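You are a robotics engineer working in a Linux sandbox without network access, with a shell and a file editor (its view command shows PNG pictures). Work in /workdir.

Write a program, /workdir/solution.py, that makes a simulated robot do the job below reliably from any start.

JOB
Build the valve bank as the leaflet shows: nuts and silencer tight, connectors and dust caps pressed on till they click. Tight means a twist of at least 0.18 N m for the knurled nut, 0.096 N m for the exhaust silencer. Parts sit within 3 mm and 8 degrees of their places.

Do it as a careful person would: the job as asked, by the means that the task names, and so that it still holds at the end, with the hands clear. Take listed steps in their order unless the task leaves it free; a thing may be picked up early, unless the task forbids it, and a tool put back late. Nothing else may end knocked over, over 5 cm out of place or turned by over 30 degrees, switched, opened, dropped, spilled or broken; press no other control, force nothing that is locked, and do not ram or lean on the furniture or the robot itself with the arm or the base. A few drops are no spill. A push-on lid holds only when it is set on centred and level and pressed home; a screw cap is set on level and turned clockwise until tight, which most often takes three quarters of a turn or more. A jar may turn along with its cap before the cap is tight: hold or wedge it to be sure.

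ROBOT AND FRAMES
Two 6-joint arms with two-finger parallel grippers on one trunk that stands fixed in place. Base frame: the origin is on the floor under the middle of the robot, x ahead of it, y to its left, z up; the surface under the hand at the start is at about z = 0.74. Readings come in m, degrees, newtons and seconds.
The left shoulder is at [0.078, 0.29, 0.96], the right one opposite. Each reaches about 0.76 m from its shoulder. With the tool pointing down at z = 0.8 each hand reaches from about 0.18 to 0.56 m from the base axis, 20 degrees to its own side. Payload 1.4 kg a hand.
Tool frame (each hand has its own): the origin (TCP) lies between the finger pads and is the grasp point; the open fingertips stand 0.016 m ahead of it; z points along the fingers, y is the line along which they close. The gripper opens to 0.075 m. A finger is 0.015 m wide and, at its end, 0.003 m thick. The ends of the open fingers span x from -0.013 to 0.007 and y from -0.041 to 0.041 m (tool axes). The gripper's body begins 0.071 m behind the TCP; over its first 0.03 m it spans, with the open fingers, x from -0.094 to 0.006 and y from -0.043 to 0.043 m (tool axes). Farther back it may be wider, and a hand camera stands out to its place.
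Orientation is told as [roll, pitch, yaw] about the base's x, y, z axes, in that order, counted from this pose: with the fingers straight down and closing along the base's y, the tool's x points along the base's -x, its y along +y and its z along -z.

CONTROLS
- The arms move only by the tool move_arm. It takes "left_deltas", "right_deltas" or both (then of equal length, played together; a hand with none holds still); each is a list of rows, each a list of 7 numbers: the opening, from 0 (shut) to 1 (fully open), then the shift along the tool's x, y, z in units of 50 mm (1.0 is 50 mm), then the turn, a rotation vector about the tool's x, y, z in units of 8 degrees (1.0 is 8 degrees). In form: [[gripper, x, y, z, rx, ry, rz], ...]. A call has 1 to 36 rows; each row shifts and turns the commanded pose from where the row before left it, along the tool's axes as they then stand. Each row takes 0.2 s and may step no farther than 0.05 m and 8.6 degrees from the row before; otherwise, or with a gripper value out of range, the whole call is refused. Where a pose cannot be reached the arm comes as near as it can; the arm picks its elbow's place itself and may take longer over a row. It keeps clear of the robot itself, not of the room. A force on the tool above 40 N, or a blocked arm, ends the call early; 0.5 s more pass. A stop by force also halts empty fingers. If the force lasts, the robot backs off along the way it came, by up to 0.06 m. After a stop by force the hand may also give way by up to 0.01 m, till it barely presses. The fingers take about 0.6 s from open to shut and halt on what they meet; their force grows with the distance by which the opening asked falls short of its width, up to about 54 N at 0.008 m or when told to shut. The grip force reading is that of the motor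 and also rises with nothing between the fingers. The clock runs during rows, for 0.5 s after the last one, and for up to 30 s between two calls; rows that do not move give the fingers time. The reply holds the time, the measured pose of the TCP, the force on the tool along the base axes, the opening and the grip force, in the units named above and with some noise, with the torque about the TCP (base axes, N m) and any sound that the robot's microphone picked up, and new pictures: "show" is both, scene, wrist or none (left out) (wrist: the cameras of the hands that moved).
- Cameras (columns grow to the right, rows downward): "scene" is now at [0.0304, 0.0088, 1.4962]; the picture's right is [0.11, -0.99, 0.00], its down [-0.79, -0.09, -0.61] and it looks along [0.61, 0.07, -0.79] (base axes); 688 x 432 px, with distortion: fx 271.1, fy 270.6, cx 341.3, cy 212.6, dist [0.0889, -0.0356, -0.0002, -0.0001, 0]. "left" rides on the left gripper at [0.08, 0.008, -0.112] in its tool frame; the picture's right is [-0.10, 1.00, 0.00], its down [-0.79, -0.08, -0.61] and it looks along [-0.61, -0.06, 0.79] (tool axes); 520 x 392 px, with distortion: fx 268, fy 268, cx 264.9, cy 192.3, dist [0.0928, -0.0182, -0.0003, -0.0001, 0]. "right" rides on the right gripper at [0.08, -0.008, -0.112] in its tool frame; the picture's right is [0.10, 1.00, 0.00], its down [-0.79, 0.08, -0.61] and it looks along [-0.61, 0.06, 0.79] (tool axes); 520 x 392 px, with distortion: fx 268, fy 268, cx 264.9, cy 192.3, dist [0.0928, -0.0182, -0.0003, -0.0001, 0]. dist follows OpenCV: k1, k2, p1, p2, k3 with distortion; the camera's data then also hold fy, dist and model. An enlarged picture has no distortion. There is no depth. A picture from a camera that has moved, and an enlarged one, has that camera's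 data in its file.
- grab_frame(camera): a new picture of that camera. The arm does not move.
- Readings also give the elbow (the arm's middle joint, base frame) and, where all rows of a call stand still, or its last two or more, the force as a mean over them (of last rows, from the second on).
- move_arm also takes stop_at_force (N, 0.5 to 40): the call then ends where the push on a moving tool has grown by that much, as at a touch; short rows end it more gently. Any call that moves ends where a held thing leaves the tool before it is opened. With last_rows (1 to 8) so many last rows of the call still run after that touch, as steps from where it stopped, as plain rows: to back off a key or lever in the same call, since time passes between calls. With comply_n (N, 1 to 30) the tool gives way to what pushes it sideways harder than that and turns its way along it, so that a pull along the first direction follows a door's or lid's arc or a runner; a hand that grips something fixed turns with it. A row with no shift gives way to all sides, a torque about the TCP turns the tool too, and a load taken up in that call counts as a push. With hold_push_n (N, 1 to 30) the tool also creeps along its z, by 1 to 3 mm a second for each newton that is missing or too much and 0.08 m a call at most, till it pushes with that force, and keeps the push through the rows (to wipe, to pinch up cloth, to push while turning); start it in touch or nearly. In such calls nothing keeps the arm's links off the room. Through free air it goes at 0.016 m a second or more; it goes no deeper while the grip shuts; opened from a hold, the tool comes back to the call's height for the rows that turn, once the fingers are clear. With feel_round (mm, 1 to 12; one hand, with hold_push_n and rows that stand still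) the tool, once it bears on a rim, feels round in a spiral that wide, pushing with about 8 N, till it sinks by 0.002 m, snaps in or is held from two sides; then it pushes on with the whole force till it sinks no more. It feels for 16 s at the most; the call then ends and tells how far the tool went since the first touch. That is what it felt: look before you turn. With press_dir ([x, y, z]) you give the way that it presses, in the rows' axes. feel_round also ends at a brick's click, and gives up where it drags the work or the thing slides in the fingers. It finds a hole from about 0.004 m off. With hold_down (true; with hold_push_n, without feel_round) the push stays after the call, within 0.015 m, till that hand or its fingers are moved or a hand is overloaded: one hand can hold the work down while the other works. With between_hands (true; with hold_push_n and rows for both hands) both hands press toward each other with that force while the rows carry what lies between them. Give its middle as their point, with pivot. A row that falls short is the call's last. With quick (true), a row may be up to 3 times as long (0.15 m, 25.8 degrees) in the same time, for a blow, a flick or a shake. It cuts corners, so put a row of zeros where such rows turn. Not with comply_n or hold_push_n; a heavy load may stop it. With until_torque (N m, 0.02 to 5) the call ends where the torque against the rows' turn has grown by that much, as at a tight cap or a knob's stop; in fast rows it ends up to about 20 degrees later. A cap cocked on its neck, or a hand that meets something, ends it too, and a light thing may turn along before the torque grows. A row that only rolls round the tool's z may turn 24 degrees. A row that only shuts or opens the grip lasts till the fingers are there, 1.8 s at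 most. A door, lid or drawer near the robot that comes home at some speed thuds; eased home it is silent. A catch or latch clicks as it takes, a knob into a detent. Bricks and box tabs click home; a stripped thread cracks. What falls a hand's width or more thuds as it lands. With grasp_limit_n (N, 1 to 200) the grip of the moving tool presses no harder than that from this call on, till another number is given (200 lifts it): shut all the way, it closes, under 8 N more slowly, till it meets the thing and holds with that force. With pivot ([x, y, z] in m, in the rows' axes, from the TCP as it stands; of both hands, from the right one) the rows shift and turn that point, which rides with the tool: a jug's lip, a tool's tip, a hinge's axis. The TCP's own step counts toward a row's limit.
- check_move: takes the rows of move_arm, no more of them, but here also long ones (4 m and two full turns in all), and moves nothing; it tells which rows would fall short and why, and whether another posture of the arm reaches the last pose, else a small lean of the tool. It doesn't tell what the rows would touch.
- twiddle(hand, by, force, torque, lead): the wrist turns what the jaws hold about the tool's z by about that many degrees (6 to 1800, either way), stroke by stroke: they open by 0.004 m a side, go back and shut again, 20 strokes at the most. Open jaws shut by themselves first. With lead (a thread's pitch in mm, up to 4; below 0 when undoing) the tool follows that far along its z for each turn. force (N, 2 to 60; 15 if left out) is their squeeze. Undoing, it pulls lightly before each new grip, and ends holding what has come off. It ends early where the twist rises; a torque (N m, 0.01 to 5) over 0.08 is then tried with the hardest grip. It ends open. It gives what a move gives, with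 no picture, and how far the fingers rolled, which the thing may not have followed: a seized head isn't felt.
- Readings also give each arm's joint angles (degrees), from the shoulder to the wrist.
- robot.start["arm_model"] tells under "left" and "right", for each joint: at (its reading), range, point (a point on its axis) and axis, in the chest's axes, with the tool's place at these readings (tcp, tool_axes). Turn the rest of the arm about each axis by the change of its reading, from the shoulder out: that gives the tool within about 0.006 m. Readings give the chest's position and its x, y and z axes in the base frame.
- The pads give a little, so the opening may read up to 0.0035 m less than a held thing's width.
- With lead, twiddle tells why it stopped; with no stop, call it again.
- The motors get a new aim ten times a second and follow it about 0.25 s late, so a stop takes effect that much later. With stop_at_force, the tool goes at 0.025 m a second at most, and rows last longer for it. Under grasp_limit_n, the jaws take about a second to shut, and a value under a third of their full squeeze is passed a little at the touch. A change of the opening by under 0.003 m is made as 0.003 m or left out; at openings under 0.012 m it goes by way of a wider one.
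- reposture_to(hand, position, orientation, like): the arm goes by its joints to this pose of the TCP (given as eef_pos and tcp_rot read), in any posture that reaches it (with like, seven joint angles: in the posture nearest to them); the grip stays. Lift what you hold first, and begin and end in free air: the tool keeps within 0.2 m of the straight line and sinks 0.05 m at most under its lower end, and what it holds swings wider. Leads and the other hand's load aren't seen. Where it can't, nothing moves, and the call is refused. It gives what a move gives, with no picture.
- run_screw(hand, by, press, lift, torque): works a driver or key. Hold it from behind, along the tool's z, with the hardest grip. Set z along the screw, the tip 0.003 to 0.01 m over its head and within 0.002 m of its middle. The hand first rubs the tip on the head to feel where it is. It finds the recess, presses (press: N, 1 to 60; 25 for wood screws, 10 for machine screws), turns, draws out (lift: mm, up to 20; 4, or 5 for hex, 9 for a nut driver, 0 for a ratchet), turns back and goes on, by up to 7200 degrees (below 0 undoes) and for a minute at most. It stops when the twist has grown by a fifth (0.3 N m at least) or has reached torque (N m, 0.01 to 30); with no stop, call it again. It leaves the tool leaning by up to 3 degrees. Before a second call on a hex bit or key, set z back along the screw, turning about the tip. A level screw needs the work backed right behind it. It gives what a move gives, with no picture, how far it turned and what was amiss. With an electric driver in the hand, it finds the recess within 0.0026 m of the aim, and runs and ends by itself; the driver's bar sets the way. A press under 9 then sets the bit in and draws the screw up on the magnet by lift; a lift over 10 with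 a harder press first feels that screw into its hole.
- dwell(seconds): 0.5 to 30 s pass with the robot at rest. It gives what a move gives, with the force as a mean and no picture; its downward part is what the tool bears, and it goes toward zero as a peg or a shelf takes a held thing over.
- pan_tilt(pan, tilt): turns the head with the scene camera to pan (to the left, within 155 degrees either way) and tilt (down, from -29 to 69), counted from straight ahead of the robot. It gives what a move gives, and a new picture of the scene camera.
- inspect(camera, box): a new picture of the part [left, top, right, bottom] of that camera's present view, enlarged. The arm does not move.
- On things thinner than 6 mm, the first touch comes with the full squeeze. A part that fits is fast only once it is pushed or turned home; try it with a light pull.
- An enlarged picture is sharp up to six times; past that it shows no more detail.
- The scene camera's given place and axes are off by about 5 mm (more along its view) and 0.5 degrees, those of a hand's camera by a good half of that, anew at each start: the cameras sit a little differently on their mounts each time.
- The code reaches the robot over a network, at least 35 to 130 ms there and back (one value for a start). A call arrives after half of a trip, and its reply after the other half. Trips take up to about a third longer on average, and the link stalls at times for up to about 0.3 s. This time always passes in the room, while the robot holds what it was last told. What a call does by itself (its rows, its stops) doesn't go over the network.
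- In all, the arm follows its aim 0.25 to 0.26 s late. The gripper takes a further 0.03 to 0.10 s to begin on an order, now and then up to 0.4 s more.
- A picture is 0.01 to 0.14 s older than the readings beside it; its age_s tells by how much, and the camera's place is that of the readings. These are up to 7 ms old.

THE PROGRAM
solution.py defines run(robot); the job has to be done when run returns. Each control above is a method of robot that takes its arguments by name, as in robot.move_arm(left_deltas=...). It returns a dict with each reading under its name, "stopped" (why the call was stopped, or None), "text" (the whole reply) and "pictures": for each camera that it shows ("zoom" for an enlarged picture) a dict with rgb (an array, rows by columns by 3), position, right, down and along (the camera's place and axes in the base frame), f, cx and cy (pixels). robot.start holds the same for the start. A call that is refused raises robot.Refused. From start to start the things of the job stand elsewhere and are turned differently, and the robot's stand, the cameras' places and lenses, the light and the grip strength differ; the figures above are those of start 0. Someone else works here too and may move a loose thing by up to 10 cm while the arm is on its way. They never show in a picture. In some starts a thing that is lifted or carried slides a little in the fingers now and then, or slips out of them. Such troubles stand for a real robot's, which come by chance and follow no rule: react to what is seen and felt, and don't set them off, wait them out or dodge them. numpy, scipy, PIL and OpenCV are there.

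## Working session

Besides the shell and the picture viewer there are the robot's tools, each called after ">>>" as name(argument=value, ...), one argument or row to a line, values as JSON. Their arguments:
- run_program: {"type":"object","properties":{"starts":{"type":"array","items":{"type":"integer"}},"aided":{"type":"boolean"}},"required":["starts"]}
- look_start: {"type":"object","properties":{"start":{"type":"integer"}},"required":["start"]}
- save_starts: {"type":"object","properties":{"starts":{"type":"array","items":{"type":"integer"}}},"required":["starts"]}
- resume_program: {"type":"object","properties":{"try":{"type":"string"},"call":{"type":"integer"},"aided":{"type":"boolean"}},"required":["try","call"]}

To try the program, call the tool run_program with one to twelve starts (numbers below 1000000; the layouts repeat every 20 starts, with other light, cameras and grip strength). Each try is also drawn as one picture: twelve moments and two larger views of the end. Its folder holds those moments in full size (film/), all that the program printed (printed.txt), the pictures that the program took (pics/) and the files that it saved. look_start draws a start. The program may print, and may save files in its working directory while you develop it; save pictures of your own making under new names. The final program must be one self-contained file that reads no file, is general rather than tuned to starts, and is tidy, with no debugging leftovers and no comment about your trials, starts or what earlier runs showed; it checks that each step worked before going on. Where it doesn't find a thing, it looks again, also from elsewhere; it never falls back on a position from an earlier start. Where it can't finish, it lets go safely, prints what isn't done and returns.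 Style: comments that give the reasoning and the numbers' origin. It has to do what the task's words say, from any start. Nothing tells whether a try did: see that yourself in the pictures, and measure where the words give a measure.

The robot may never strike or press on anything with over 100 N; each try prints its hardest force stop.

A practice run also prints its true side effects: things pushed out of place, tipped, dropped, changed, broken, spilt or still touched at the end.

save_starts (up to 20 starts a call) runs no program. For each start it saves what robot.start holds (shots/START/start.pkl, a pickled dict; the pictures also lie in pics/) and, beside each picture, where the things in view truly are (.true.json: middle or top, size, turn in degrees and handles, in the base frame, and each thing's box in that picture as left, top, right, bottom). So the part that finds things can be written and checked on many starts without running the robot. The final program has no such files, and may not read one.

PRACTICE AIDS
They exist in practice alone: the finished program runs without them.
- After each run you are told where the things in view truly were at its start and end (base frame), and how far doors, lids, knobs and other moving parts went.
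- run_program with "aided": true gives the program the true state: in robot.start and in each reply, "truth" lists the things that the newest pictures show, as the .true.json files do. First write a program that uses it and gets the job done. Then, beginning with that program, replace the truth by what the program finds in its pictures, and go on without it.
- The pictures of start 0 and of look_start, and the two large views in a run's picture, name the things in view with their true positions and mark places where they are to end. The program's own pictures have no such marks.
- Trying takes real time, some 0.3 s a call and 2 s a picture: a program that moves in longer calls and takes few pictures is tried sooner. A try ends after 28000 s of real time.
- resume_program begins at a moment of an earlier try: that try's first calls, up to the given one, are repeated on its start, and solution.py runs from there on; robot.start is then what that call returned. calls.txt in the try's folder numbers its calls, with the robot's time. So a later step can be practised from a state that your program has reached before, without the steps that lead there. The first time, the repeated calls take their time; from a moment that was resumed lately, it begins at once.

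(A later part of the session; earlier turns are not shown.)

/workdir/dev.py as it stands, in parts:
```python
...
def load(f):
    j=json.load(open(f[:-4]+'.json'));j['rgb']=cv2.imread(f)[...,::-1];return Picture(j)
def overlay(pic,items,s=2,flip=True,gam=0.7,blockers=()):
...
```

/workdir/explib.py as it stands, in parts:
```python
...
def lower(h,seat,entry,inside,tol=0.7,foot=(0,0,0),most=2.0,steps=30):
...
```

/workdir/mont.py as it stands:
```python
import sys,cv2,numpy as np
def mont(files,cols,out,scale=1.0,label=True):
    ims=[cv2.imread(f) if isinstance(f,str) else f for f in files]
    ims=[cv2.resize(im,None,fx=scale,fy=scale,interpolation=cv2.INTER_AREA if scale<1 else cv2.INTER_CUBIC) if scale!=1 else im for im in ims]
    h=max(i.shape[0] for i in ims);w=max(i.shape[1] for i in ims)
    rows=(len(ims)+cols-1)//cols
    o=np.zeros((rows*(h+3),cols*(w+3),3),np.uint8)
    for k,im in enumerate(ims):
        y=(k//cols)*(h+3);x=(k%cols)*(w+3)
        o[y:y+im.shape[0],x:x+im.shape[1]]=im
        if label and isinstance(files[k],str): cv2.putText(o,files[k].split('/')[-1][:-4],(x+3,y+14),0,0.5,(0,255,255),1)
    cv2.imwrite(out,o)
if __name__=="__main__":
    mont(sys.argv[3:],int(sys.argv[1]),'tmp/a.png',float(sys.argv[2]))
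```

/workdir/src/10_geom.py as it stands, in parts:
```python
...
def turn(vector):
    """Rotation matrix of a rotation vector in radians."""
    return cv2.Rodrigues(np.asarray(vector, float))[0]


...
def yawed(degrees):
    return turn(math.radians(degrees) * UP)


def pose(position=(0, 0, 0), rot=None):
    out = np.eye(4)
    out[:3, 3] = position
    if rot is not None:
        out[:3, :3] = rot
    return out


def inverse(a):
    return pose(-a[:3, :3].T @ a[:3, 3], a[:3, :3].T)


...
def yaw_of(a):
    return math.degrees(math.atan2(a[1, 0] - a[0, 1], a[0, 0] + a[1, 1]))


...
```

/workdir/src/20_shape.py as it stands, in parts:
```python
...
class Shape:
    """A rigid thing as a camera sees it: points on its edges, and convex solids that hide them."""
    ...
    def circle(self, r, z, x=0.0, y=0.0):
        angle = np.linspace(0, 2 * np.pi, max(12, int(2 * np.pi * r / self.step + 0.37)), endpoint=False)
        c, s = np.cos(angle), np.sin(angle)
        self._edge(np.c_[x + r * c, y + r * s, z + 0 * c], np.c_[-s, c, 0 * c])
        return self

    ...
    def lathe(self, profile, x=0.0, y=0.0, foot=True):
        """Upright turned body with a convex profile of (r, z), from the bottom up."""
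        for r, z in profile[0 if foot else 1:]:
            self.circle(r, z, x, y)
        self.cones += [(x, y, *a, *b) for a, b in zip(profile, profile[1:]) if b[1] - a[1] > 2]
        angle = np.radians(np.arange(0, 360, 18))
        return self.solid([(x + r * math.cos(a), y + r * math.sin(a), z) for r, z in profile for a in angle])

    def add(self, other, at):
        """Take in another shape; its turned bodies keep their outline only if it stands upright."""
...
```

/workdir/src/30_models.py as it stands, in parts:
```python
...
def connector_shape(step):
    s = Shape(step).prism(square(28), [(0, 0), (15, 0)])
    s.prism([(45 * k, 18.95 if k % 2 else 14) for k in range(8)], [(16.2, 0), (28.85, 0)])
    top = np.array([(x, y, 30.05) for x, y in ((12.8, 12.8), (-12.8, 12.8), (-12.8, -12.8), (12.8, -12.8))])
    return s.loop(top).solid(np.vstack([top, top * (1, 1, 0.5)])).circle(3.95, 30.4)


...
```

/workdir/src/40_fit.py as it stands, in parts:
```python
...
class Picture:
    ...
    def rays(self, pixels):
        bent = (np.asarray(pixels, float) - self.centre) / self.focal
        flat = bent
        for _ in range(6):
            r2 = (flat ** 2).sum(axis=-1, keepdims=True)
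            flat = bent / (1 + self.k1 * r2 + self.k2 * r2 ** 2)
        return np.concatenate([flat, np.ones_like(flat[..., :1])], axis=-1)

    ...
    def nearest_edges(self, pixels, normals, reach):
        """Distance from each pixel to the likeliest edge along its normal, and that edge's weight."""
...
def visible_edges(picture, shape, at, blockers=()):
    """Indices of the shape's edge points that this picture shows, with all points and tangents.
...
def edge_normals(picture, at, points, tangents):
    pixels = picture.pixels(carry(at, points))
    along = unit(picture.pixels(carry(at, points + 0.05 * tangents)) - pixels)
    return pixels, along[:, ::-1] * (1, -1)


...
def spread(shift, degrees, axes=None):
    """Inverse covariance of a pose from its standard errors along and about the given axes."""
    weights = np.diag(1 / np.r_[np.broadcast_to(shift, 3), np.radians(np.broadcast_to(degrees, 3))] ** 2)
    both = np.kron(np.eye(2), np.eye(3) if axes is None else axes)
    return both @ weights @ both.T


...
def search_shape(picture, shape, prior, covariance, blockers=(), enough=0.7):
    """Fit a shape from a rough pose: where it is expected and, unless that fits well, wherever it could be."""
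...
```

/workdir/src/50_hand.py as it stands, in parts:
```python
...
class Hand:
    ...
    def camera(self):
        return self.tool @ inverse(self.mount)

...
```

```bash
cd /workdir && cat explib.py dbg.py build.py dev.py lastpics.py t14.py t15.py
```

```text
def see(h,B,others=(),zoom=None):
    t0=h.tool;r=h.sight(h.picture(*zoom) if zoom else h.picture(),B[0],B[1],others=others);log(' see p%d'%h.robot.pics,r is not None,round(h.last_fit.share,2),h.last_fit.count,g6(gap(t0,h.tool)))
def tip_at(p,yaw,tilt):
    R=hand_rot(yaw,tilt);return pose(np.asarray(p,float)-R@FINGERTIP,R)
def up(T,z): return nudged(T,np.r_[0,0,z,0,0,0])
def settle(h,T,level=0.6,height=1.0,point=FINGERTIP):
    n=0
    while not h.settle(T,level,height,0,point) and n<12: h.settle(T,level,height,1,point);n+=1
    log('  settle',n,carry(T,point)-carry(h.tool,point))
def find(h,shape,where,mid,span,d=4):
    pic=h.picture(carry(where,mid),span)
    r=h.sight(pic,shape,where,np.linalg.inv(spread((d,d,0.5),(0.1,0.1,5))));log(' part p%d'%h.robot.pics,round(h.last_fit.share,2),h.last_fit.count,None if r is None else g6(gap(where,r)))
    return r if r is not None else where
def in_hand(h,shape,guess,mid,span):
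    pic=h.picture(carry(h.tool@guess,mid),span)
    f=search_shape(pic,shape,h.mount@guess,np.linalg.inv(spread(2,3)),h.blockers(load=False))
    got=inverse(h.mount)@f.at
    log(' inhand p%d'%h.robot.pics,round(f.share,2),f.count,g6(gap(h.tool@guess,h.tool@got)),'tool frame',got[:3,3],'sd',np.sqrt(np.diag(f.covariance))*[1,1,1,57,57,57])
    h.load=(shape,got);return got
def pick(h,shape,where,hold,tilt,width,height,force,span=60):
    mid=(0,0,height/2);h.opening=width+16
    G=lambda w: tip_at(carry(w,hold),yaw_of(w),tilt)
    h.move(up(G(where),height+50),up(G(where),height+12))
    where=find(h,shape,where,mid,span+30)
    h.move(up(G(where),4),step=15);where=find(h,shape,where,mid,span,1.5)
    h.move(G(where));settle(h,G(where),1.0,0.7)
    guess=inverse(h.tool)@where
    h.grip(0,grasp_limit_n=force);log(' width',h.width,h.reply[h.side+'_grip_force'],h.force)
    h.move(up(h.tool,15),up(h.tool,45),step=10);log(' width',h.width,h.force)
    return in_hand(h,shape,guess,mid,span)
def status(h,seat,tag=''):
    p=inverse(seat)@h.tool@h.load[1] if h.load else inverse(seat)@h.tool
    log('  ',tag,'[%d]'%h.robot.n,p[:3,3],'lean %.1f yaw %.1f'%(lean_of(p),yaw_of(p)),'aim-read',g6(gap(h.read,h.aim)),'F',h.force,h.torque,'w %.1f'%h.width)
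    return p

def lower(h,seat,entry,inside,tol=0.7,foot=(0,0,0),most=2.0,steps=30):
    g=h.load[1];pt=carry(g,foot);trim=np.zeros(3);push=0
    P=lambda: carry(inverse(seat)@h.tool,pt)-foot
    z=P()[2]+gap(h.read,h.aim)[2];last=P()[2]
    for k in range(steps):
        p=P()
        if p[2]<inside: log('  in after',k);return True
        trim[:2]=np.clip(trim[:2]-0.6*(seat[:3,:3]@p)[:2],-4,4)
        if math.hypot(*p[:2])<tol or p[2]>entry+3:
            if z<p[2]-4.5 and k and last-p[2]<0.4: push=min(most,push+0.7)
            z=max(z-1.5,p[2]-5)
        last=p[2]
        T=up(seat,z)@inverse(g)
        a=h.leaning(nudged(h.reading_for(T),np.r_[trim,0,0,0]),pt,push)
        h.send(h.between(h.aim,a,3)+[a]);log('    z%.1f push %.1f'%(z,push),P(),h.force)
    return False
def press(h,seat,F,foot=(0,0,0),g=None,step=1.5):
    pt=carry(h.load[1],foot) if g is None else g
    a=h.leaning(h.read,pt,F);h.send(h.between(h.aim,a,step*4,3)+[a]*2);return status(h,seat,'press %.0f'%F)
def strokes(h,B,seat,sh,z,hold,tilt,y0,y1,width,force,n,step=10,push=2,mid=8,others=(),stop=0.35,period=None):
    W=B[1];yaw=yaw_of(inverse(seat)@h.tool@h.load[1]) if h.load else 0
    at=lambda z,y: tip_at(carry(seat@pose([0,0,z],yawed(y)),hold),yaw_of(seat)+y,tilt)
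    for s in range(n):
        h.send(h.between(h.aim,h.read,6)+[h.read]);h.load=None;h.grip(width+10)
        ynow=yaw_of(inverse(seat)@h.tool@pose(rot=(hand_rot(0,tilt)).T))
        h.move(*[at(z,y) for y in np.linspace(ynow,y0,14)[1:]]);see(h,B,others)
        w=seat@pose([0,0,z],yawed(yaw))
        pic=h.picture(carry(w,(0,0,mid)),60)
        f=search_shape(pic,sh,inverse(h.camera)@w,np.linalg.inv(spread((0.5,0.5,1.5),(1,1,10),inverse(h.camera)[:3,:3])),h.blockers())
        p=inverse(seat)@h.camera@f.at;z=p[2,3];yaw=yaw_of(p);log('STROKE',s,'p%d'%h.robot.pics,round(f.share,2),p[:3,3],'lean %.1f yaw %.1f'%(lean_of(p),yaw))
        ys=y0 if period is None else y0+wrapped(yaw-y0,period)
        h.move(at(z,ys));settle(h,at(z,ys),0.7,1.0);h.grip(0,grasp_limit_n=force);log('  w',h.width)
        g=inverse(at(z,ys))@seat@pose([0,0,z],yawed(ys));h.load=(sh,g);out=[]
        for y in np.arange(ys-step,y1-1,-step):
            p=inverse(seat)@h.tool@g
            a=h.leaning(h.reading_for(at(p[2,3],y)),g[:3,3],push);h.send(h.between(h.aim,a,5,5)+[a])
            p=inverse(seat)@h.tool@g;lag=np.degrees(h.chain.solve(h.aim,h.joints)[0]-h.joints)
            out.append('%.0f:z%.1f t%.2f/%.2f l%.1f w%.1f'%(y,p[2,3],h.torque[2],-h.torque@h.read[:3,2],lag[5],h.width))
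            if -h.torque@h.read[:3,2]>stop: log('  ',' | '.join(out));return z
        log('  ',' | '.join(out));yaw=yaw+y-ys;z=p[2,3]
        checkpoint('s%d'%s,h.robot,ALL)

def via(h,side):
    return pose(tip_at([400,200*side,885],0,0)[:3,3],h.tool[:3,:3])
def release(h,width,rise=40):
    h.send(h.between(h.aim,h.read,6,4)+[h.read]) if np.linalg.norm(gap(h.aim,h.read)[:3])>6 else 0
    h.load=None;h.grip(width);h.move(up(h.tool,8),up(h.tool,rise),step=10)
def check(h,B,sh,seat,mid,others=(),dz=3):
    see(h,B,others);pic=h.picture(carry(seat,(0,0,mid)),80);back=inverse(h.camera)
    f=search_shape(pic,sh,back@seat,np.linalg.inv(spread((0.6,0.6,dz),(2,2,5),back[:3,:3])),h.blockers()+[(o,back@a,0.5) for o,a in others])
    p=inverse(seat)@h.camera@f.at;log('CHECK p%d'%h.robot.pics,round(f.share,2),f.count,p[:3,3],'lean %.1f yaw %.1f'%(lean_of(p),yaw_of(p)));return p
def bring(h,B,seat,entry,mid,side,others=(),clear=90):
    sh,g=h.load;T=lambda z: up(seat,z)@inverse(h.load[1]);top=clear-(seat[2,3]-774)
    h.move(via(h,side),T(max(top,entry+12)),T(entry+12));see(h,B,others);h.move(T(entry+5));see(h,B,others);in_hand(h,sh,g,(0,0,mid),60 if mid<15 else 90)
# ---- development logging
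import pickle as _pk, time as _time, copy as _copy
np.set_printoptions(suppress=True,precision=2,linewidth=200)
_LOG=open('log.txt','w')
def log(*a):
    print(*a,file=_LOG,flush=True)
def g6(v): return np.round(np.asarray(v)*[1,1,1,57.3,57.3,57.3],2)
def extra(r):
    keep=[l for l in r['text'].split('\n') if not any(l.startswith(k) for k in('clock','left_','right_','chest','head pan')) and 'allow a turn' not in l]
    return ' | '.join(keep)
class Tap:
    def __init__(s,robot,n=0):
        s.r=robot;s.n=n;s.start=robot.start;s.Refused=robot.Refused;s.pics=0;s.rec=open('calls.pkl','wb')
    def __getattr__(s,name):
        f=getattr(s.r,name)
        def call(**k):
            s.n+=1;r=f(**k)
            if r.get('pictures'): s.pics+=1
            _pk.dump((s.n,name,k,{a:b for a,b in r.items() if a!='pictures'}),s.rec);s.rec.flush()
            if name not in('inspect','grab_frame','pan_tilt'):
                e=extra(r)
                if e.strip(' |'): log('   [%d]'%s.n,e[:300])
            return r
        return call
_AIMS=open('aims.pkl','wb')
_send=Hand.send
def _logged(self,aims,*a,**k):
    ok=_send(self,aims,*a,**k)
    _pk.dump((self.robot.n,self.side,aims[-1],self.read,self.joints,self.force,self.torque,self.width,self.tool),_AIMS);_AIMS.flush()
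    return ok
Hand.send=_logged
def checkpoint(name,robot,objs):
    class P(_pk.Pickler):
        def persistent_id(s,o):
            if o is robot: return 'robot'
            if isinstance(o,type) and globals().get(o.__name__) is o: return 'cls:'+o.__name__
            if callable(o) and hasattr(o,'__name__') and globals().get(o.__name__) is o: return 'cls:'+o.__name__
    P(open('ck_%s.pkl'%name,'wb')).dump((robot.n,objs));log('CHECKPOINT',name,robot.n)
def restore(run,name,robot):
    class U(_pk.Unpickler):
        def persistent_load(s,i): return robot if i=='robot' else globals()[i[4:]]
    import glob
    robot.n,objs=U(open(glob.glob('/workdir/runs/%s*/ck_%s.pkl'%(run,name))[0],'rb')).load()
    return objs
import sys,glob
s=''.join(open(f).read() for f in sorted(glob.glob('/workdir/src/*.py'))).rstrip()+'\n'
for f in sys.argv[1:]: s+='\n\n'+open(f).read()
open('/workdir/solution.py','w').write(s)
compile(s,'solution.py','exec')
import math,pickle,json,glob,sys,time
import numpy as np,cv2
from scipy.spatial import ConvexHull
from scipy.spatial.transform import Rotation
for _f in sorted(glob.glob('/workdir/src/*.py')): exec(compile(open(_f).read(),_f,'exec'))
from mont import mont
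np.set_printoptions(suppress=True,precision=2,linewidth=180)
def load(f):
    j=json.load(open(f[:-4]+'.json'));j['rgb']=cv2.imread(f)[...,::-1];return Picture(j)
def overlay(pic,items,s=2,flip=True,gam=0.7,blockers=()):
    im=cv2.resize(((pic.rgb[...,::-1]/255.)**gam*255).astype(np.uint8),None,fx=s,fy=s,interpolation=cv2.INTER_CUBIC)
    for shape,at in items:
        idx,P,T=visible_edges(pic,shape,at,blockers)
        if not len(idx): continue
        px,n=edge_normals(pic,at,P[idx],T[idx]);o,w=pic.nearest_edges(px,n,2)
        for p,oo,ww in zip(px,o,w):
            cv2.circle(im,tuple(np.round(((p+.5)*s-.5)*8).astype(int)),7,(0,255,0) if ww>0.1 and abs(oo)<1 else (255,0,255),-1,cv2.LINE_AA,3)
    return im[::-1,::-1].copy() if flip else im
import sys,glob,cv2
from mont import mont
d=glob.glob('/workdir/runs/%s*'%sys.argv[1])[0]
f=[x for x in sorted(glob.glob(d+'/pics/*.png')) if '/000_' not in x]
ims=[]
for k in sys.argv[4:]:
    k=int(k);x=f[k-1 if k>0 else k];im=cv2.imread(x)
    if im.shape[1]==520: im=im[::-1,::-1].copy()
    cv2.putText(im,'p%d %s'%(k,x.split('/')[-1][:-4]),(3,14),0,0.5,(0,255,255),1);ims.append(im)
mont(ims,int(sys.argv[2]),'/workdir/tmp/a.png',float(sys.argv[3]))
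from dev import *
bank=bank_shape(2.0);out=[]
def scene(d):
    fs=sorted(glob.glob(d+'/pics/*zoom.png'))[-3:];P=[load(f) for f in fs];p=P[1];back=inverse(p.camera)
    guess=pose([510,0,774])
    cov=np.linalg.inv(spread((35,35,7),(0.6,0.6,5),back[:3,:3]))
    t=time.time();f=search_shape(p,bank,back@guess,cov);w=p.camera@f.at
    W=pose([*w[:2,3],BLOCK_Z],yawed(yaw_of(w)));cam=W@inverse(f.at)
    print(d,round(f.share,2),f.count,w[:3,3],round(yaw_of(w),2),round(lean_of(w),2),np.sqrt(np.diag(f.covariance))*[1,1,1,57,57,57],round(time.time()-t,1))
    return P,cam,W
if __name__=='__main__':
  for d in sorted(glob.glob('runs/018*')):
    P,cam,W=scene(d)
    out.append(np.hstack([p.rgb[...,::-1] for p in P]))
  mont(out[:4],1,'tmp/a.png',0.66)
from t14 import *
def truth(start):
    T={}
    for t in json.load(open('shots/%d/pics/000_scene.true.json'%start)) if 0 else []: pass
TR={0:((441,394),-25,(403,-293),9),4:((361,340),16,(505,-310),-7),7:((401,324),13,(476,-308),24),11:((417,330),9,(492,-299),3),12:((436,374),-3,(465,-346),33),15:((348,382),7,(397,-268),0)}
def hsv(c): 
    h=cv2.cvtColor(np.float32([[c]]),cv2.COLOR_RGB2HSV)[0,0];return '%3d/%.2f/%.2f'%tuple(h)
for s,(l,ly,r,ry) in TR.items():
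    P,cam,W=scene('runs/018_start%d'%s);back=inverse(cam)
    col=lambda p,pts: np.median(p.colours(p.pixels(carry(back,pts))[None])[0],axis=0)
    white=col(P[1],carry(W,[(-20,y,0) for y in(36,-36,-100,100)]))
    L=pose([*l,748],yawed(ly));Rr=pose([*r,748],yawed(ry))
    # common offset
    def off(p,M,sh,at):
        f=search_shape(p,sh,back@M@pose(at),np.linalg.inv(spread((4,4,.3),(.1,.1,.1),back[:3,:3])));d=(cam@f.at)[:3,3]-(M@pose(at))[:3,3];return pose(d)@M,d,f.share
    L,d1,s1=off(P[0],L,washer_shape(1,12.5,8,5.3),(60,-72,0));Rr,d2,s2=off(P[2],Rr,washer_shape(1,13,13,4.3),(0,0,0))
    ring=lambda x,y,z,r:[(x+r*math.cos(a),y+r*math.sin(a),z) for a in np.arange(8)*.785]
    o=[('white',white),('off',d1,d2,s1,s2)];print(o)
    print('  '+' '.join(n+' '+hsv(col(p,carry(M,pts))/white) for n,p,M,pts in(('spacer',P[0],L,ring(0,-144,9,9.5)),('ring',P[0],L,ring(60,-72,8,9)),('black',P[0],L,ring(135,0,42,14)),('blue',P[0],L,ring(135,-72,42,14)),('green',P[0],L,ring(135,-144,42,14)),('mat',P[0],L,ring(30,-108,0,5)),('bench',P[1],W,ring(-100,0,-34,9)))))
    print('  '+' '.join(n+' '+hsv(col(p,carry(M,pts))/white) for n,p,M,pts in(('cap',P[2],Rr,ring(-60,0,14,4)),('nut',P[2],Rr,ring(0,0,13,9)),('conn',P[2],Rr,ring(60,0,30,9)),('connside',P[2],Rr,ring(46,0,20,2)),('dot',P[2],Rr,ring(60,0,30,1)),('sil',P[2],Rr,ring(125,-12,28,1)))))
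```

View /workdir/start0/pics/000_scene.png

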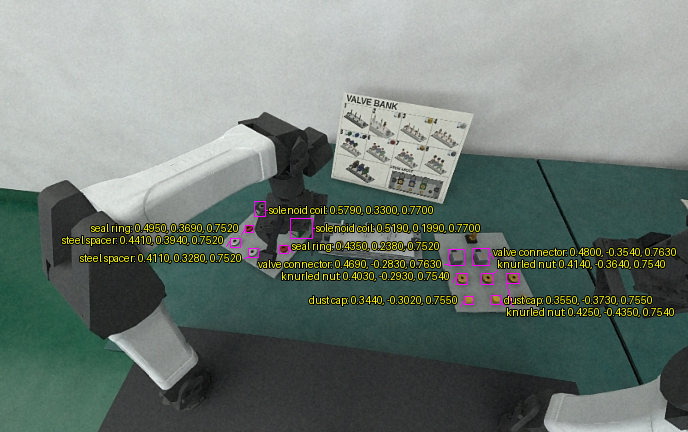

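```bash
cd /workdir && cat exp8.py exp9.py && python3 t14.py && ls runs/018_start0/pics runs/018_start0 && cat shots/0/pics/000_scene.true.json | head -c 1500
```

```text
def run(robot):
    global ALL
    robot=Tap(robot);ALL=R,L,B=restore('009','a',robot);W=B[1];R.rest=L.rest=None
    h=R;sh=cap_shape(0.6)
    pick(h,sh,pose([464,-258,748],yawed(10)),(-1.5,0,3),25,18,14,20)
    seat=W@pose([-37,72,5],yawed(30));bring(h,B,seat,9,7,-1,clear=40)
    lower(h,seat,9,6.5,steps=14);in_hand(h,sh,h.load[1],(0,0,7),60)
    for F in (3,6,10,14,18,22,26):
        press(h,seat,F)
        if 'click' in extra(h.reply): break
    in_hand(h,sh,h.load[1],(0,0,7),60);press(h,seat,1);release(h,30,25);check(h,B,sh,seat,7)
    h.move(via(h,-1),tip_at([430,-300,900],0,25))
    checkpoint('cap',robot,ALL)
    h=L;sh=washer_shape(0.6,14,9,5.3)
    pick(h,sh,pose([422,230,748],yawed(-10)),(-1.5,0,2),25,28,9,20)
    seat=W@pose([0,72,0],yawed(-15));bring(h,B,seat,71,5,1)
    lower(h,seat,71,66,steps=14);T=lambda z: up(seat,z)@inverse(h.load[1])
    for z in (55,45,30,14): h.move(T(z),step=5);status(h,seat,z)
    release(h,34,70);check(h,B,sh,seat,5)
    checkpoint('spacer',robot,ALL)
    sh=coil_shape(1.0);h.move(via(h,1))
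    pick(h,sh,pose([576,353,748],yawed(-8)),(4,0,22),28,36,42,25,span=90)
    seat=W@pose([0,72,9]);bring(h,B,seat,62,21,1)
    lower(h,seat,62,57,steps=14);T=lambda z: up(seat,z)@inverse(h.load[1])
    for z in (46,30,14,6,0,-4): h.move(T(z),step=5);status(h,seat,z)
    release(h,46,50);check(h,B,sh,seat,25)
    O=[(sh,seat)]
    checkpoint('coil',robot,ALL)
    sh=washer_shape(0.6,12.5,8,5.3);h.move(via(h,1))
    pick(h,sh,pose([482,221,748],yawed(-10)),(-1.5,0,2),25,25,8,10)
    seat=W@pose([0,72,51],yawed(-15));bring(h,B,seat,20,4,1,O)
    lower(h,seat,20,15,steps=14);T=lambda z: up(seat,z)@inverse(h.load[1])
    for z in (8,2,-3): h.move(T(z),step=5);status(h,seat,z)
    release(h,32,30);check(h,B,sh,seat,4,O);O.append((sh,seat))
    h.move(via(h,1),tip_at([420,320,900],0,20))
    checkpoint('ring',robot,ALL)
    h=R;sh=washer_shape(0.6,13,13,4.3)
    pick(h,sh,pose([522,-244,748],yawed(10)),(-1.5,0,2.5),40,26,13,20)
    seat=W@pose([0,72,59],yawed(60));bring(h,B,seat,12,6,-1,O)
    checkpoint('nut0',robot,ALL)
    lower(h,seat,12,3,steps=16);in_hand(h,sh,h.load[1],(0,0,7),60);see(h,B,O);status(h,seat)
    checkpoint('nut',robot,ALL)
def run(robot):
    robot=Tap(robot);H=[Hand(robot,s) for s in('left','right')]
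    for h,s in zip(H,(1,-1)):
        h.move(pose([260,460*s,1003],TOOL_DOWN));log(h.side,h.calibrate(),g6(gap(inverse(h.nominal_mount),inverse(h.mount))))
    p=Picture(robot.pan_tilt(pan=0,tilt=56)['pictures']['scene']);back=inverse(p.camera)
    for y in (300,0,-300):
        robot.inspect(camera='scene',box=p.box_round(carry(back,(510,y,760)),500))
    h=H[1];T=tip_at([420,-300,900],10,30);h.move(T);log('before',g6(gap(h.read,h.aim)),h.reply['clock'])
    T=up(T,-3);rpy=Rotation.from_matrix(T[:3,:3]@TOOL_DOWN).as_euler('xyz',degrees=True)
    h.take(robot.reposture_to(hand='right',position=(T[:3,3]/1000).tolist(),orientation=rpy.tolist(),like=h.reply['right_joint angles']));h.aim=T
    log('after',g6(gap(h.read,h.aim)),h.reply['clock'])
    for d in ((20,0,20),(0,0,0),(-20,0,-20),(0,0,0)):
        h.move(nudged(T,np.r_[d,0,0,0]));log('   ',g6(gap(h.read,h.aim)))
runs/018_start0 0.85 1477 [494.96 -12.57 781.68] -0.37 0.59 [0.03 0.03 0.27 0.05 0.06 0.02] 0.3
runs/018_start11 0.8 1479 [503.91  -1.69 776.59] 0.07 0.54 [0.04 0.03 0.29 0.05 0.06 0.02] 0.1
runs/018_start12 0.85 1479 [500.58  -6.87 774.37] -0.21 0.2 [0.03 0.03 0.27 0.05 0.06 0.02] 0.1
runs/018_start15 0.84 1481 [496.4   -1.76 774.72] 0.17 0.63 [0.03 0.03 0.27 0.05 0.06 0.02] 0.1
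runs/018_start4 0.84 1481 [491.93 -11.55 777.09] 0.46 0.14 [0.03 0.03 0.26 0.05 0.06 0.02] 0.1
runs/018_start7 0.85 1479 [498.84 -12.74 770.33] 0.22 0.11 [0.03 0.03 0.27 0.05 0.06 0.02] 0.1
runs/018_start0:
aims.pkl
calls.pkl
calls.txt
film
film.png
log.txt
pics
printed.txt
solution.py

runs/018_start0/pics:
000_left.json
000_left.png
000_right.json
000_right.png
000_scene.json
000_scene.png
002_left.json
002_left.png
003_zoom.json
003_zoom.png
006_right.json
006_right.png
007_zoom.json
007_zoom.png
008_scene.json
008_scene.png
009_zoom.json
009_zoom.png
010_zoom.json
010_zoom.png
011_zoom.json
011_zoom.png
{"time_s": 0.0, "things": [{"name": "steel spacer", "centre": [0.441, 0.394, 0.752], "size": [0.028, 0.028, 0.009], "yaw": -115.0, "tilt": 0, "foot_top_z": [0.748, 0.757], "box": [230, 238, 240, 247]}, {"name": "seal ring", "centre": [0.495, 0.369, 0.752], "size": [0.025, 0.025, 0.008], "yaw": -115.0, "tilt": 0, "foot_top_z": [0.748, 0.756], "box": [245, 225, 253, 232]}, {"name": "solenoid coil", "centre": [0.579, 0.33, 0.77], "size": [0.036, 0.07, 0.044], "yaw": -115.0, "tilt": 0, "foot_top_z": [0.748, 0.792], "box": [254, 201, 265, 216]}, {"name": "steel spacer", "centre": [0.411, 0.328, 0.752], "size": [0.028, 0.028, 0.009], "yaw": -115.0, "tilt": 0, "foot_top_z": [0.748, 0.757], "box": [248, 248, 258, 257]}, {"name": "seal ring", "centre": [0.465, 0.303, 0.752], "size": [0.025, 0.025, 0.008], "yaw": -115.0, "tilt": 0, "foot_top_z": [0.748, 0.756]}, {"name": "solenoid coil", "centre": [0.549, 0.265, 0.77], "size": [0.036, 0.07, 0.044], "yaw": -115.0, "tilt": 0, "foot_top_z": [0.748, 0.792]}, {"name": "steel spacer", "centre": [0.381, 0.263, 0.752], "size": [0.028, 0.028, 0.009], "yaw": -115.0, "tilt": 0, "foot_top_z": [0.748, 0.757]}, {"name": "seal ring", "centre":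 [0.435, 0.238, 0.752], "size": [0.025, 0.025, 0.008], "yaw": -115.0, "tilt": 0, "foot_top_z": [0.748, 0.756], "box": [279, 245, 288, 253]}, {"name": "solenoid coil", "centre": [0.519, 0.199, 0.77], "size": [0.036, 0.07, 0.044], "yaw": -115.0, "tilt": 0, "foot_top_z": [0.748, 0.792], "box": [290, 218, 312, 238]}
```

View /workdir/tmp/a.png

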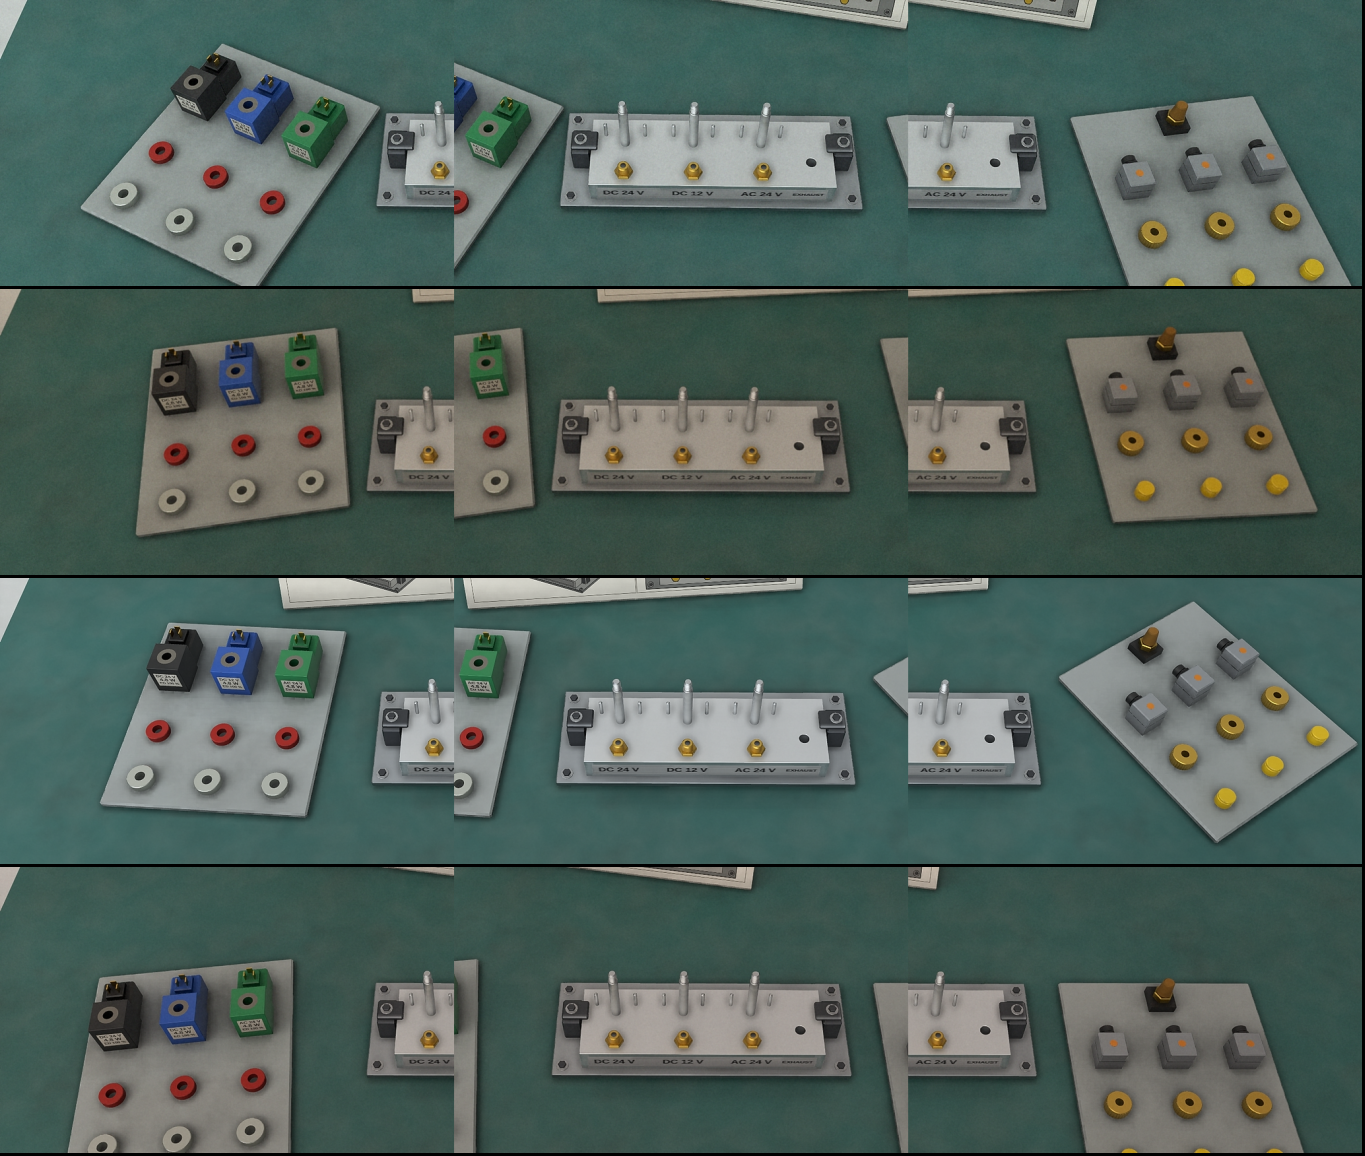

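```bash
cd /workdir && cat > t16.py <<'E'
from dev import *
# list wrist pictures that show the right mat's connector row closely
for d in ('003','006','009','014','017'):
    for f in sorted(glob.glob('runs/%s*/pics/*.json'%d)):
        if 'true' in f: continue
        j=json.load(open(f));p=np.array(j['position'])*1000;a=np.array(j['along'])
        if p[2]>1300: continue
        t=(775-p[2])/a[2];q=p+t*a
        if q[1]<-200 and q[0]>440 and t<330: print(f[5:-5],p.round(),q.round()[:2],round(j['f']))
E
python3 t16.py | head -50; ls runs
```

```text
006_start2/pics/086_right [ 356. -366.  864.] [ 558. -306.] 268
006_start2/pics/087_zoom [ 356. -366.  864.] [ 558. -306.] 1402
006_start2/pics/091_right [ 415. -352.  866.] [ 629. -288.] 268
006_start2/pics/092_zoom [ 415. -352.  866.] [ 629. -288.] 1276
006_start2/pics/096_right [ 452. -344.  870.] [ 734. -260.] 268
006_start2/pics/097_zoom [ 452. -344.  870.] [ 734. -260.] 1079
006_start2/pics/105_right [ 410. -426.  870.] [ 517. -280.] 268
006_start2/pics/106_zoom [ 410. -426.  870.] [ 517. -280.] 1402
006_start2/pics/110_right [ 466. -414.  877.] [ 584. -252.] 268
006_start2/pics/111_zoom [ 466. -414.  877.] [ 584. -252.] 1276
006_start2/pics/115_right [ 511. -415.  882.] [ 662. -208.] 268
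006_start2/pics/116_zoom [ 511. -415.  882.] [ 662. -208.] 1079
006_start2/pics/125_right [ 357. -285.  849.] [ 568. -366.] 268
006_start2/pics/126_zoom [ 357. -285.  849.] [ 568. -366.] 1403
006_start2/pics/129_right [ 414. -270.  856.] [ 655. -362.] 268
006_start2/pics/130_zoom [ 414. -270.  856.] [ 655. -362.] 1278
009_start2/pics/024_zoom [ 536. -321.  879.] [ 800. -253.] 949
009_start2/pics/027_zoom [ 541. -318.  842.] [ 714. -272.] 1296
009_start2/pics/034_zoom [ 540. -316.  873.] [ 781. -250.] 1269
014_start2/pics/028_zoom [ 540. -249.  839.] [ 730. -298.] 1274
014_start2/pics/044_zoom [ 536. -250.  869.] [ 795. -320.] 1269
017_start2/pics/026_zoom [ 352. -282.  867.] [ 543. -241.] 936
017_start2/pics/028_zoom [ 343. -290.  841.] [ 476. -255.] 1308
017_start2/pics/034_zoom [ 341. -290.  878.] [ 542. -236.] 1304
017_start2/pics/226_zoom [ 394. -270.  831.] [ 701. -208.] 901
017_start2/pics/228_zoom [ 382. -268.  808.] [ 558. -237.] 1309
002_start0
003_start2
004_start2
005_start2
006_start2
007_start5
008_start2
009_start2
010_start2
011_start2
012_start2
013_start2
014_start2
015_start2
016_start2
017_start2
018_start0
018_start11
018_start12
018_start15
018_start4
018_start7
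```

```bash
cd /workdir && cat > t17.py <<'E'
from dev import *
fs=['runs/006_start2/pics/%03d_zoom.png'%k for k in (92,111,116,130,97)]+['runs/009_start2/pics/034_zoom.png']
mont([overlay(load(f),[],1) for f in fs],3,'tmp/a.png',0.8)
E
python3 t17.py; grep -n "connector" -A12 pmodel.py | head -40; python3 -c "
import json;d=json.load(open('dims.json'));print({k:v for k,v in d.items() if 'conn' in k.lower()})"
```

```text
{}
```

View /workdir/tmp/a.png

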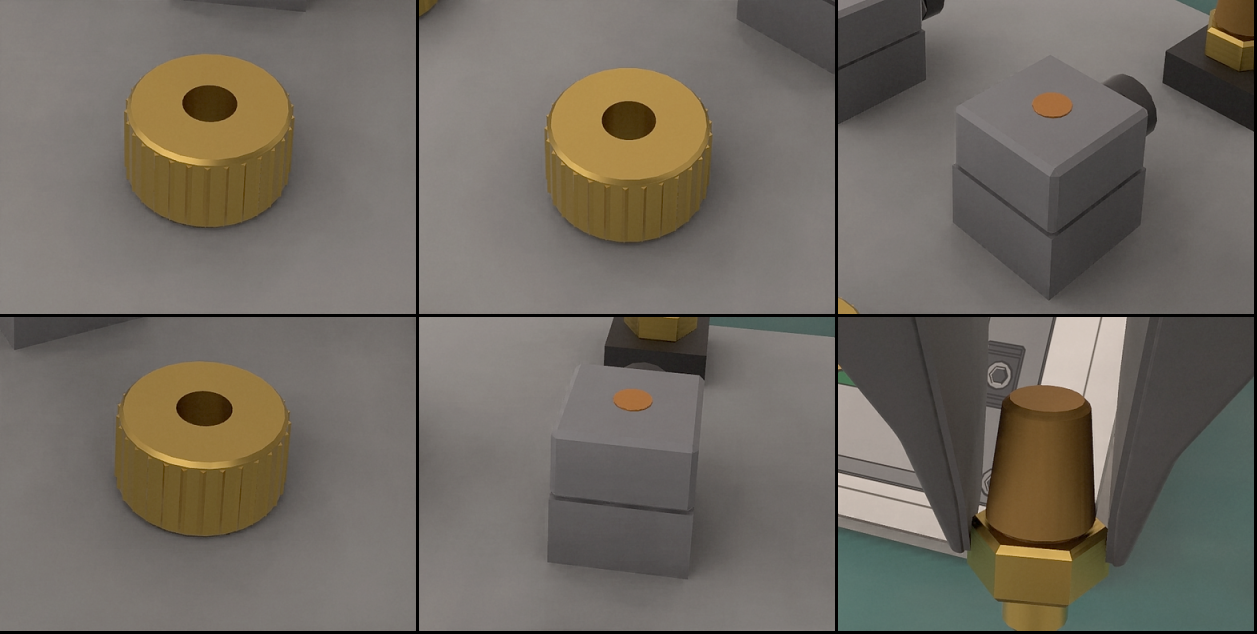

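```bash
cd /workdir && cat > t18.py <<'E'
from dev import *
sh=connector_shape(0.7);ims=[]
def gl(x1,r,z): 
    g=Shape(0.7).lathe([(r,14),(r,x1)],foot=False);return connector_shape(0.7).add(g,pose((0,0,z),turn((0,math.pi/2,0))))
res=[]
for k in (116,97):
    p=load('runs/006_start2/pics/%03d_zoom.png'%k);back=inverse(p.camera);a=p.camera[:3,2];best=None
    for y in (0,10,20):
        q=p.camera[:3,3]+a*(765-p.camera[2,3])/a[2];r=p.rays([p.width/2,p.height/2]);r=p.camera[:3,:3]@r;q=p.camera[:3,3]+r*(765-p.camera[2,3])/r[2]
        f=search_shape(p,sh,back@pose([q[0],q[1],748],yawed(y)),np.linalg.inv(spread((8,8,8),(3,3,6))))
        if best is None or f.share>best.share: best=f
    print(best.share,(p.camera@best.at)[:3,3],yaw_of(p.camera@best.at));res.append((p,best.at))
sc=[]
for x1 in np.arange(22,30,0.5):
  for r in np.arange(5,9.1,0.5):
    for z in np.arange(14,24,0.5):
        g=Shape(0.7).add(Shape(0.7).circle(r,x1),pose((0,0,z),turn((0,math.pi/2,0))));s=0
        for p,at in res:
            idx,P,T=visible_edges(p,g,at,[(sh,at,0.3)])
            if len(idx)>2:
                px,n=edge_normals(p,at,P[idx],T[idx]);o,w=p.nearest_edges(px,n,3);s+=(w*np.exp(-o**2/4)).sum()
        sc.append((s,x1,r,z))
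sc.sort(reverse=True);print(np.array(sc[:6]))
mont([overlay(p,[(gl(*sc[0][1:]),at)],1) for p,at in res],2,'tmp/a.png',1)
E
python3 t18.py
```

```text
0.9748892171344166 [ 597.94 -303.69  747.73] 11.193922893164151
0.9334341906202723 [ 599.78 -301.34  749.89] 11.262866757892565
[[39.19 26.    7.5  17.  ]
 [35.31 26.    7.   17.5 ]
 [34.85 25.5   7.5  17.  ]
 [34.1  26.5   7.   17.  ]
 [31.31 25.5   8.   16.5 ]
 [30.05 25.5   7.5  17.5 ]]
```

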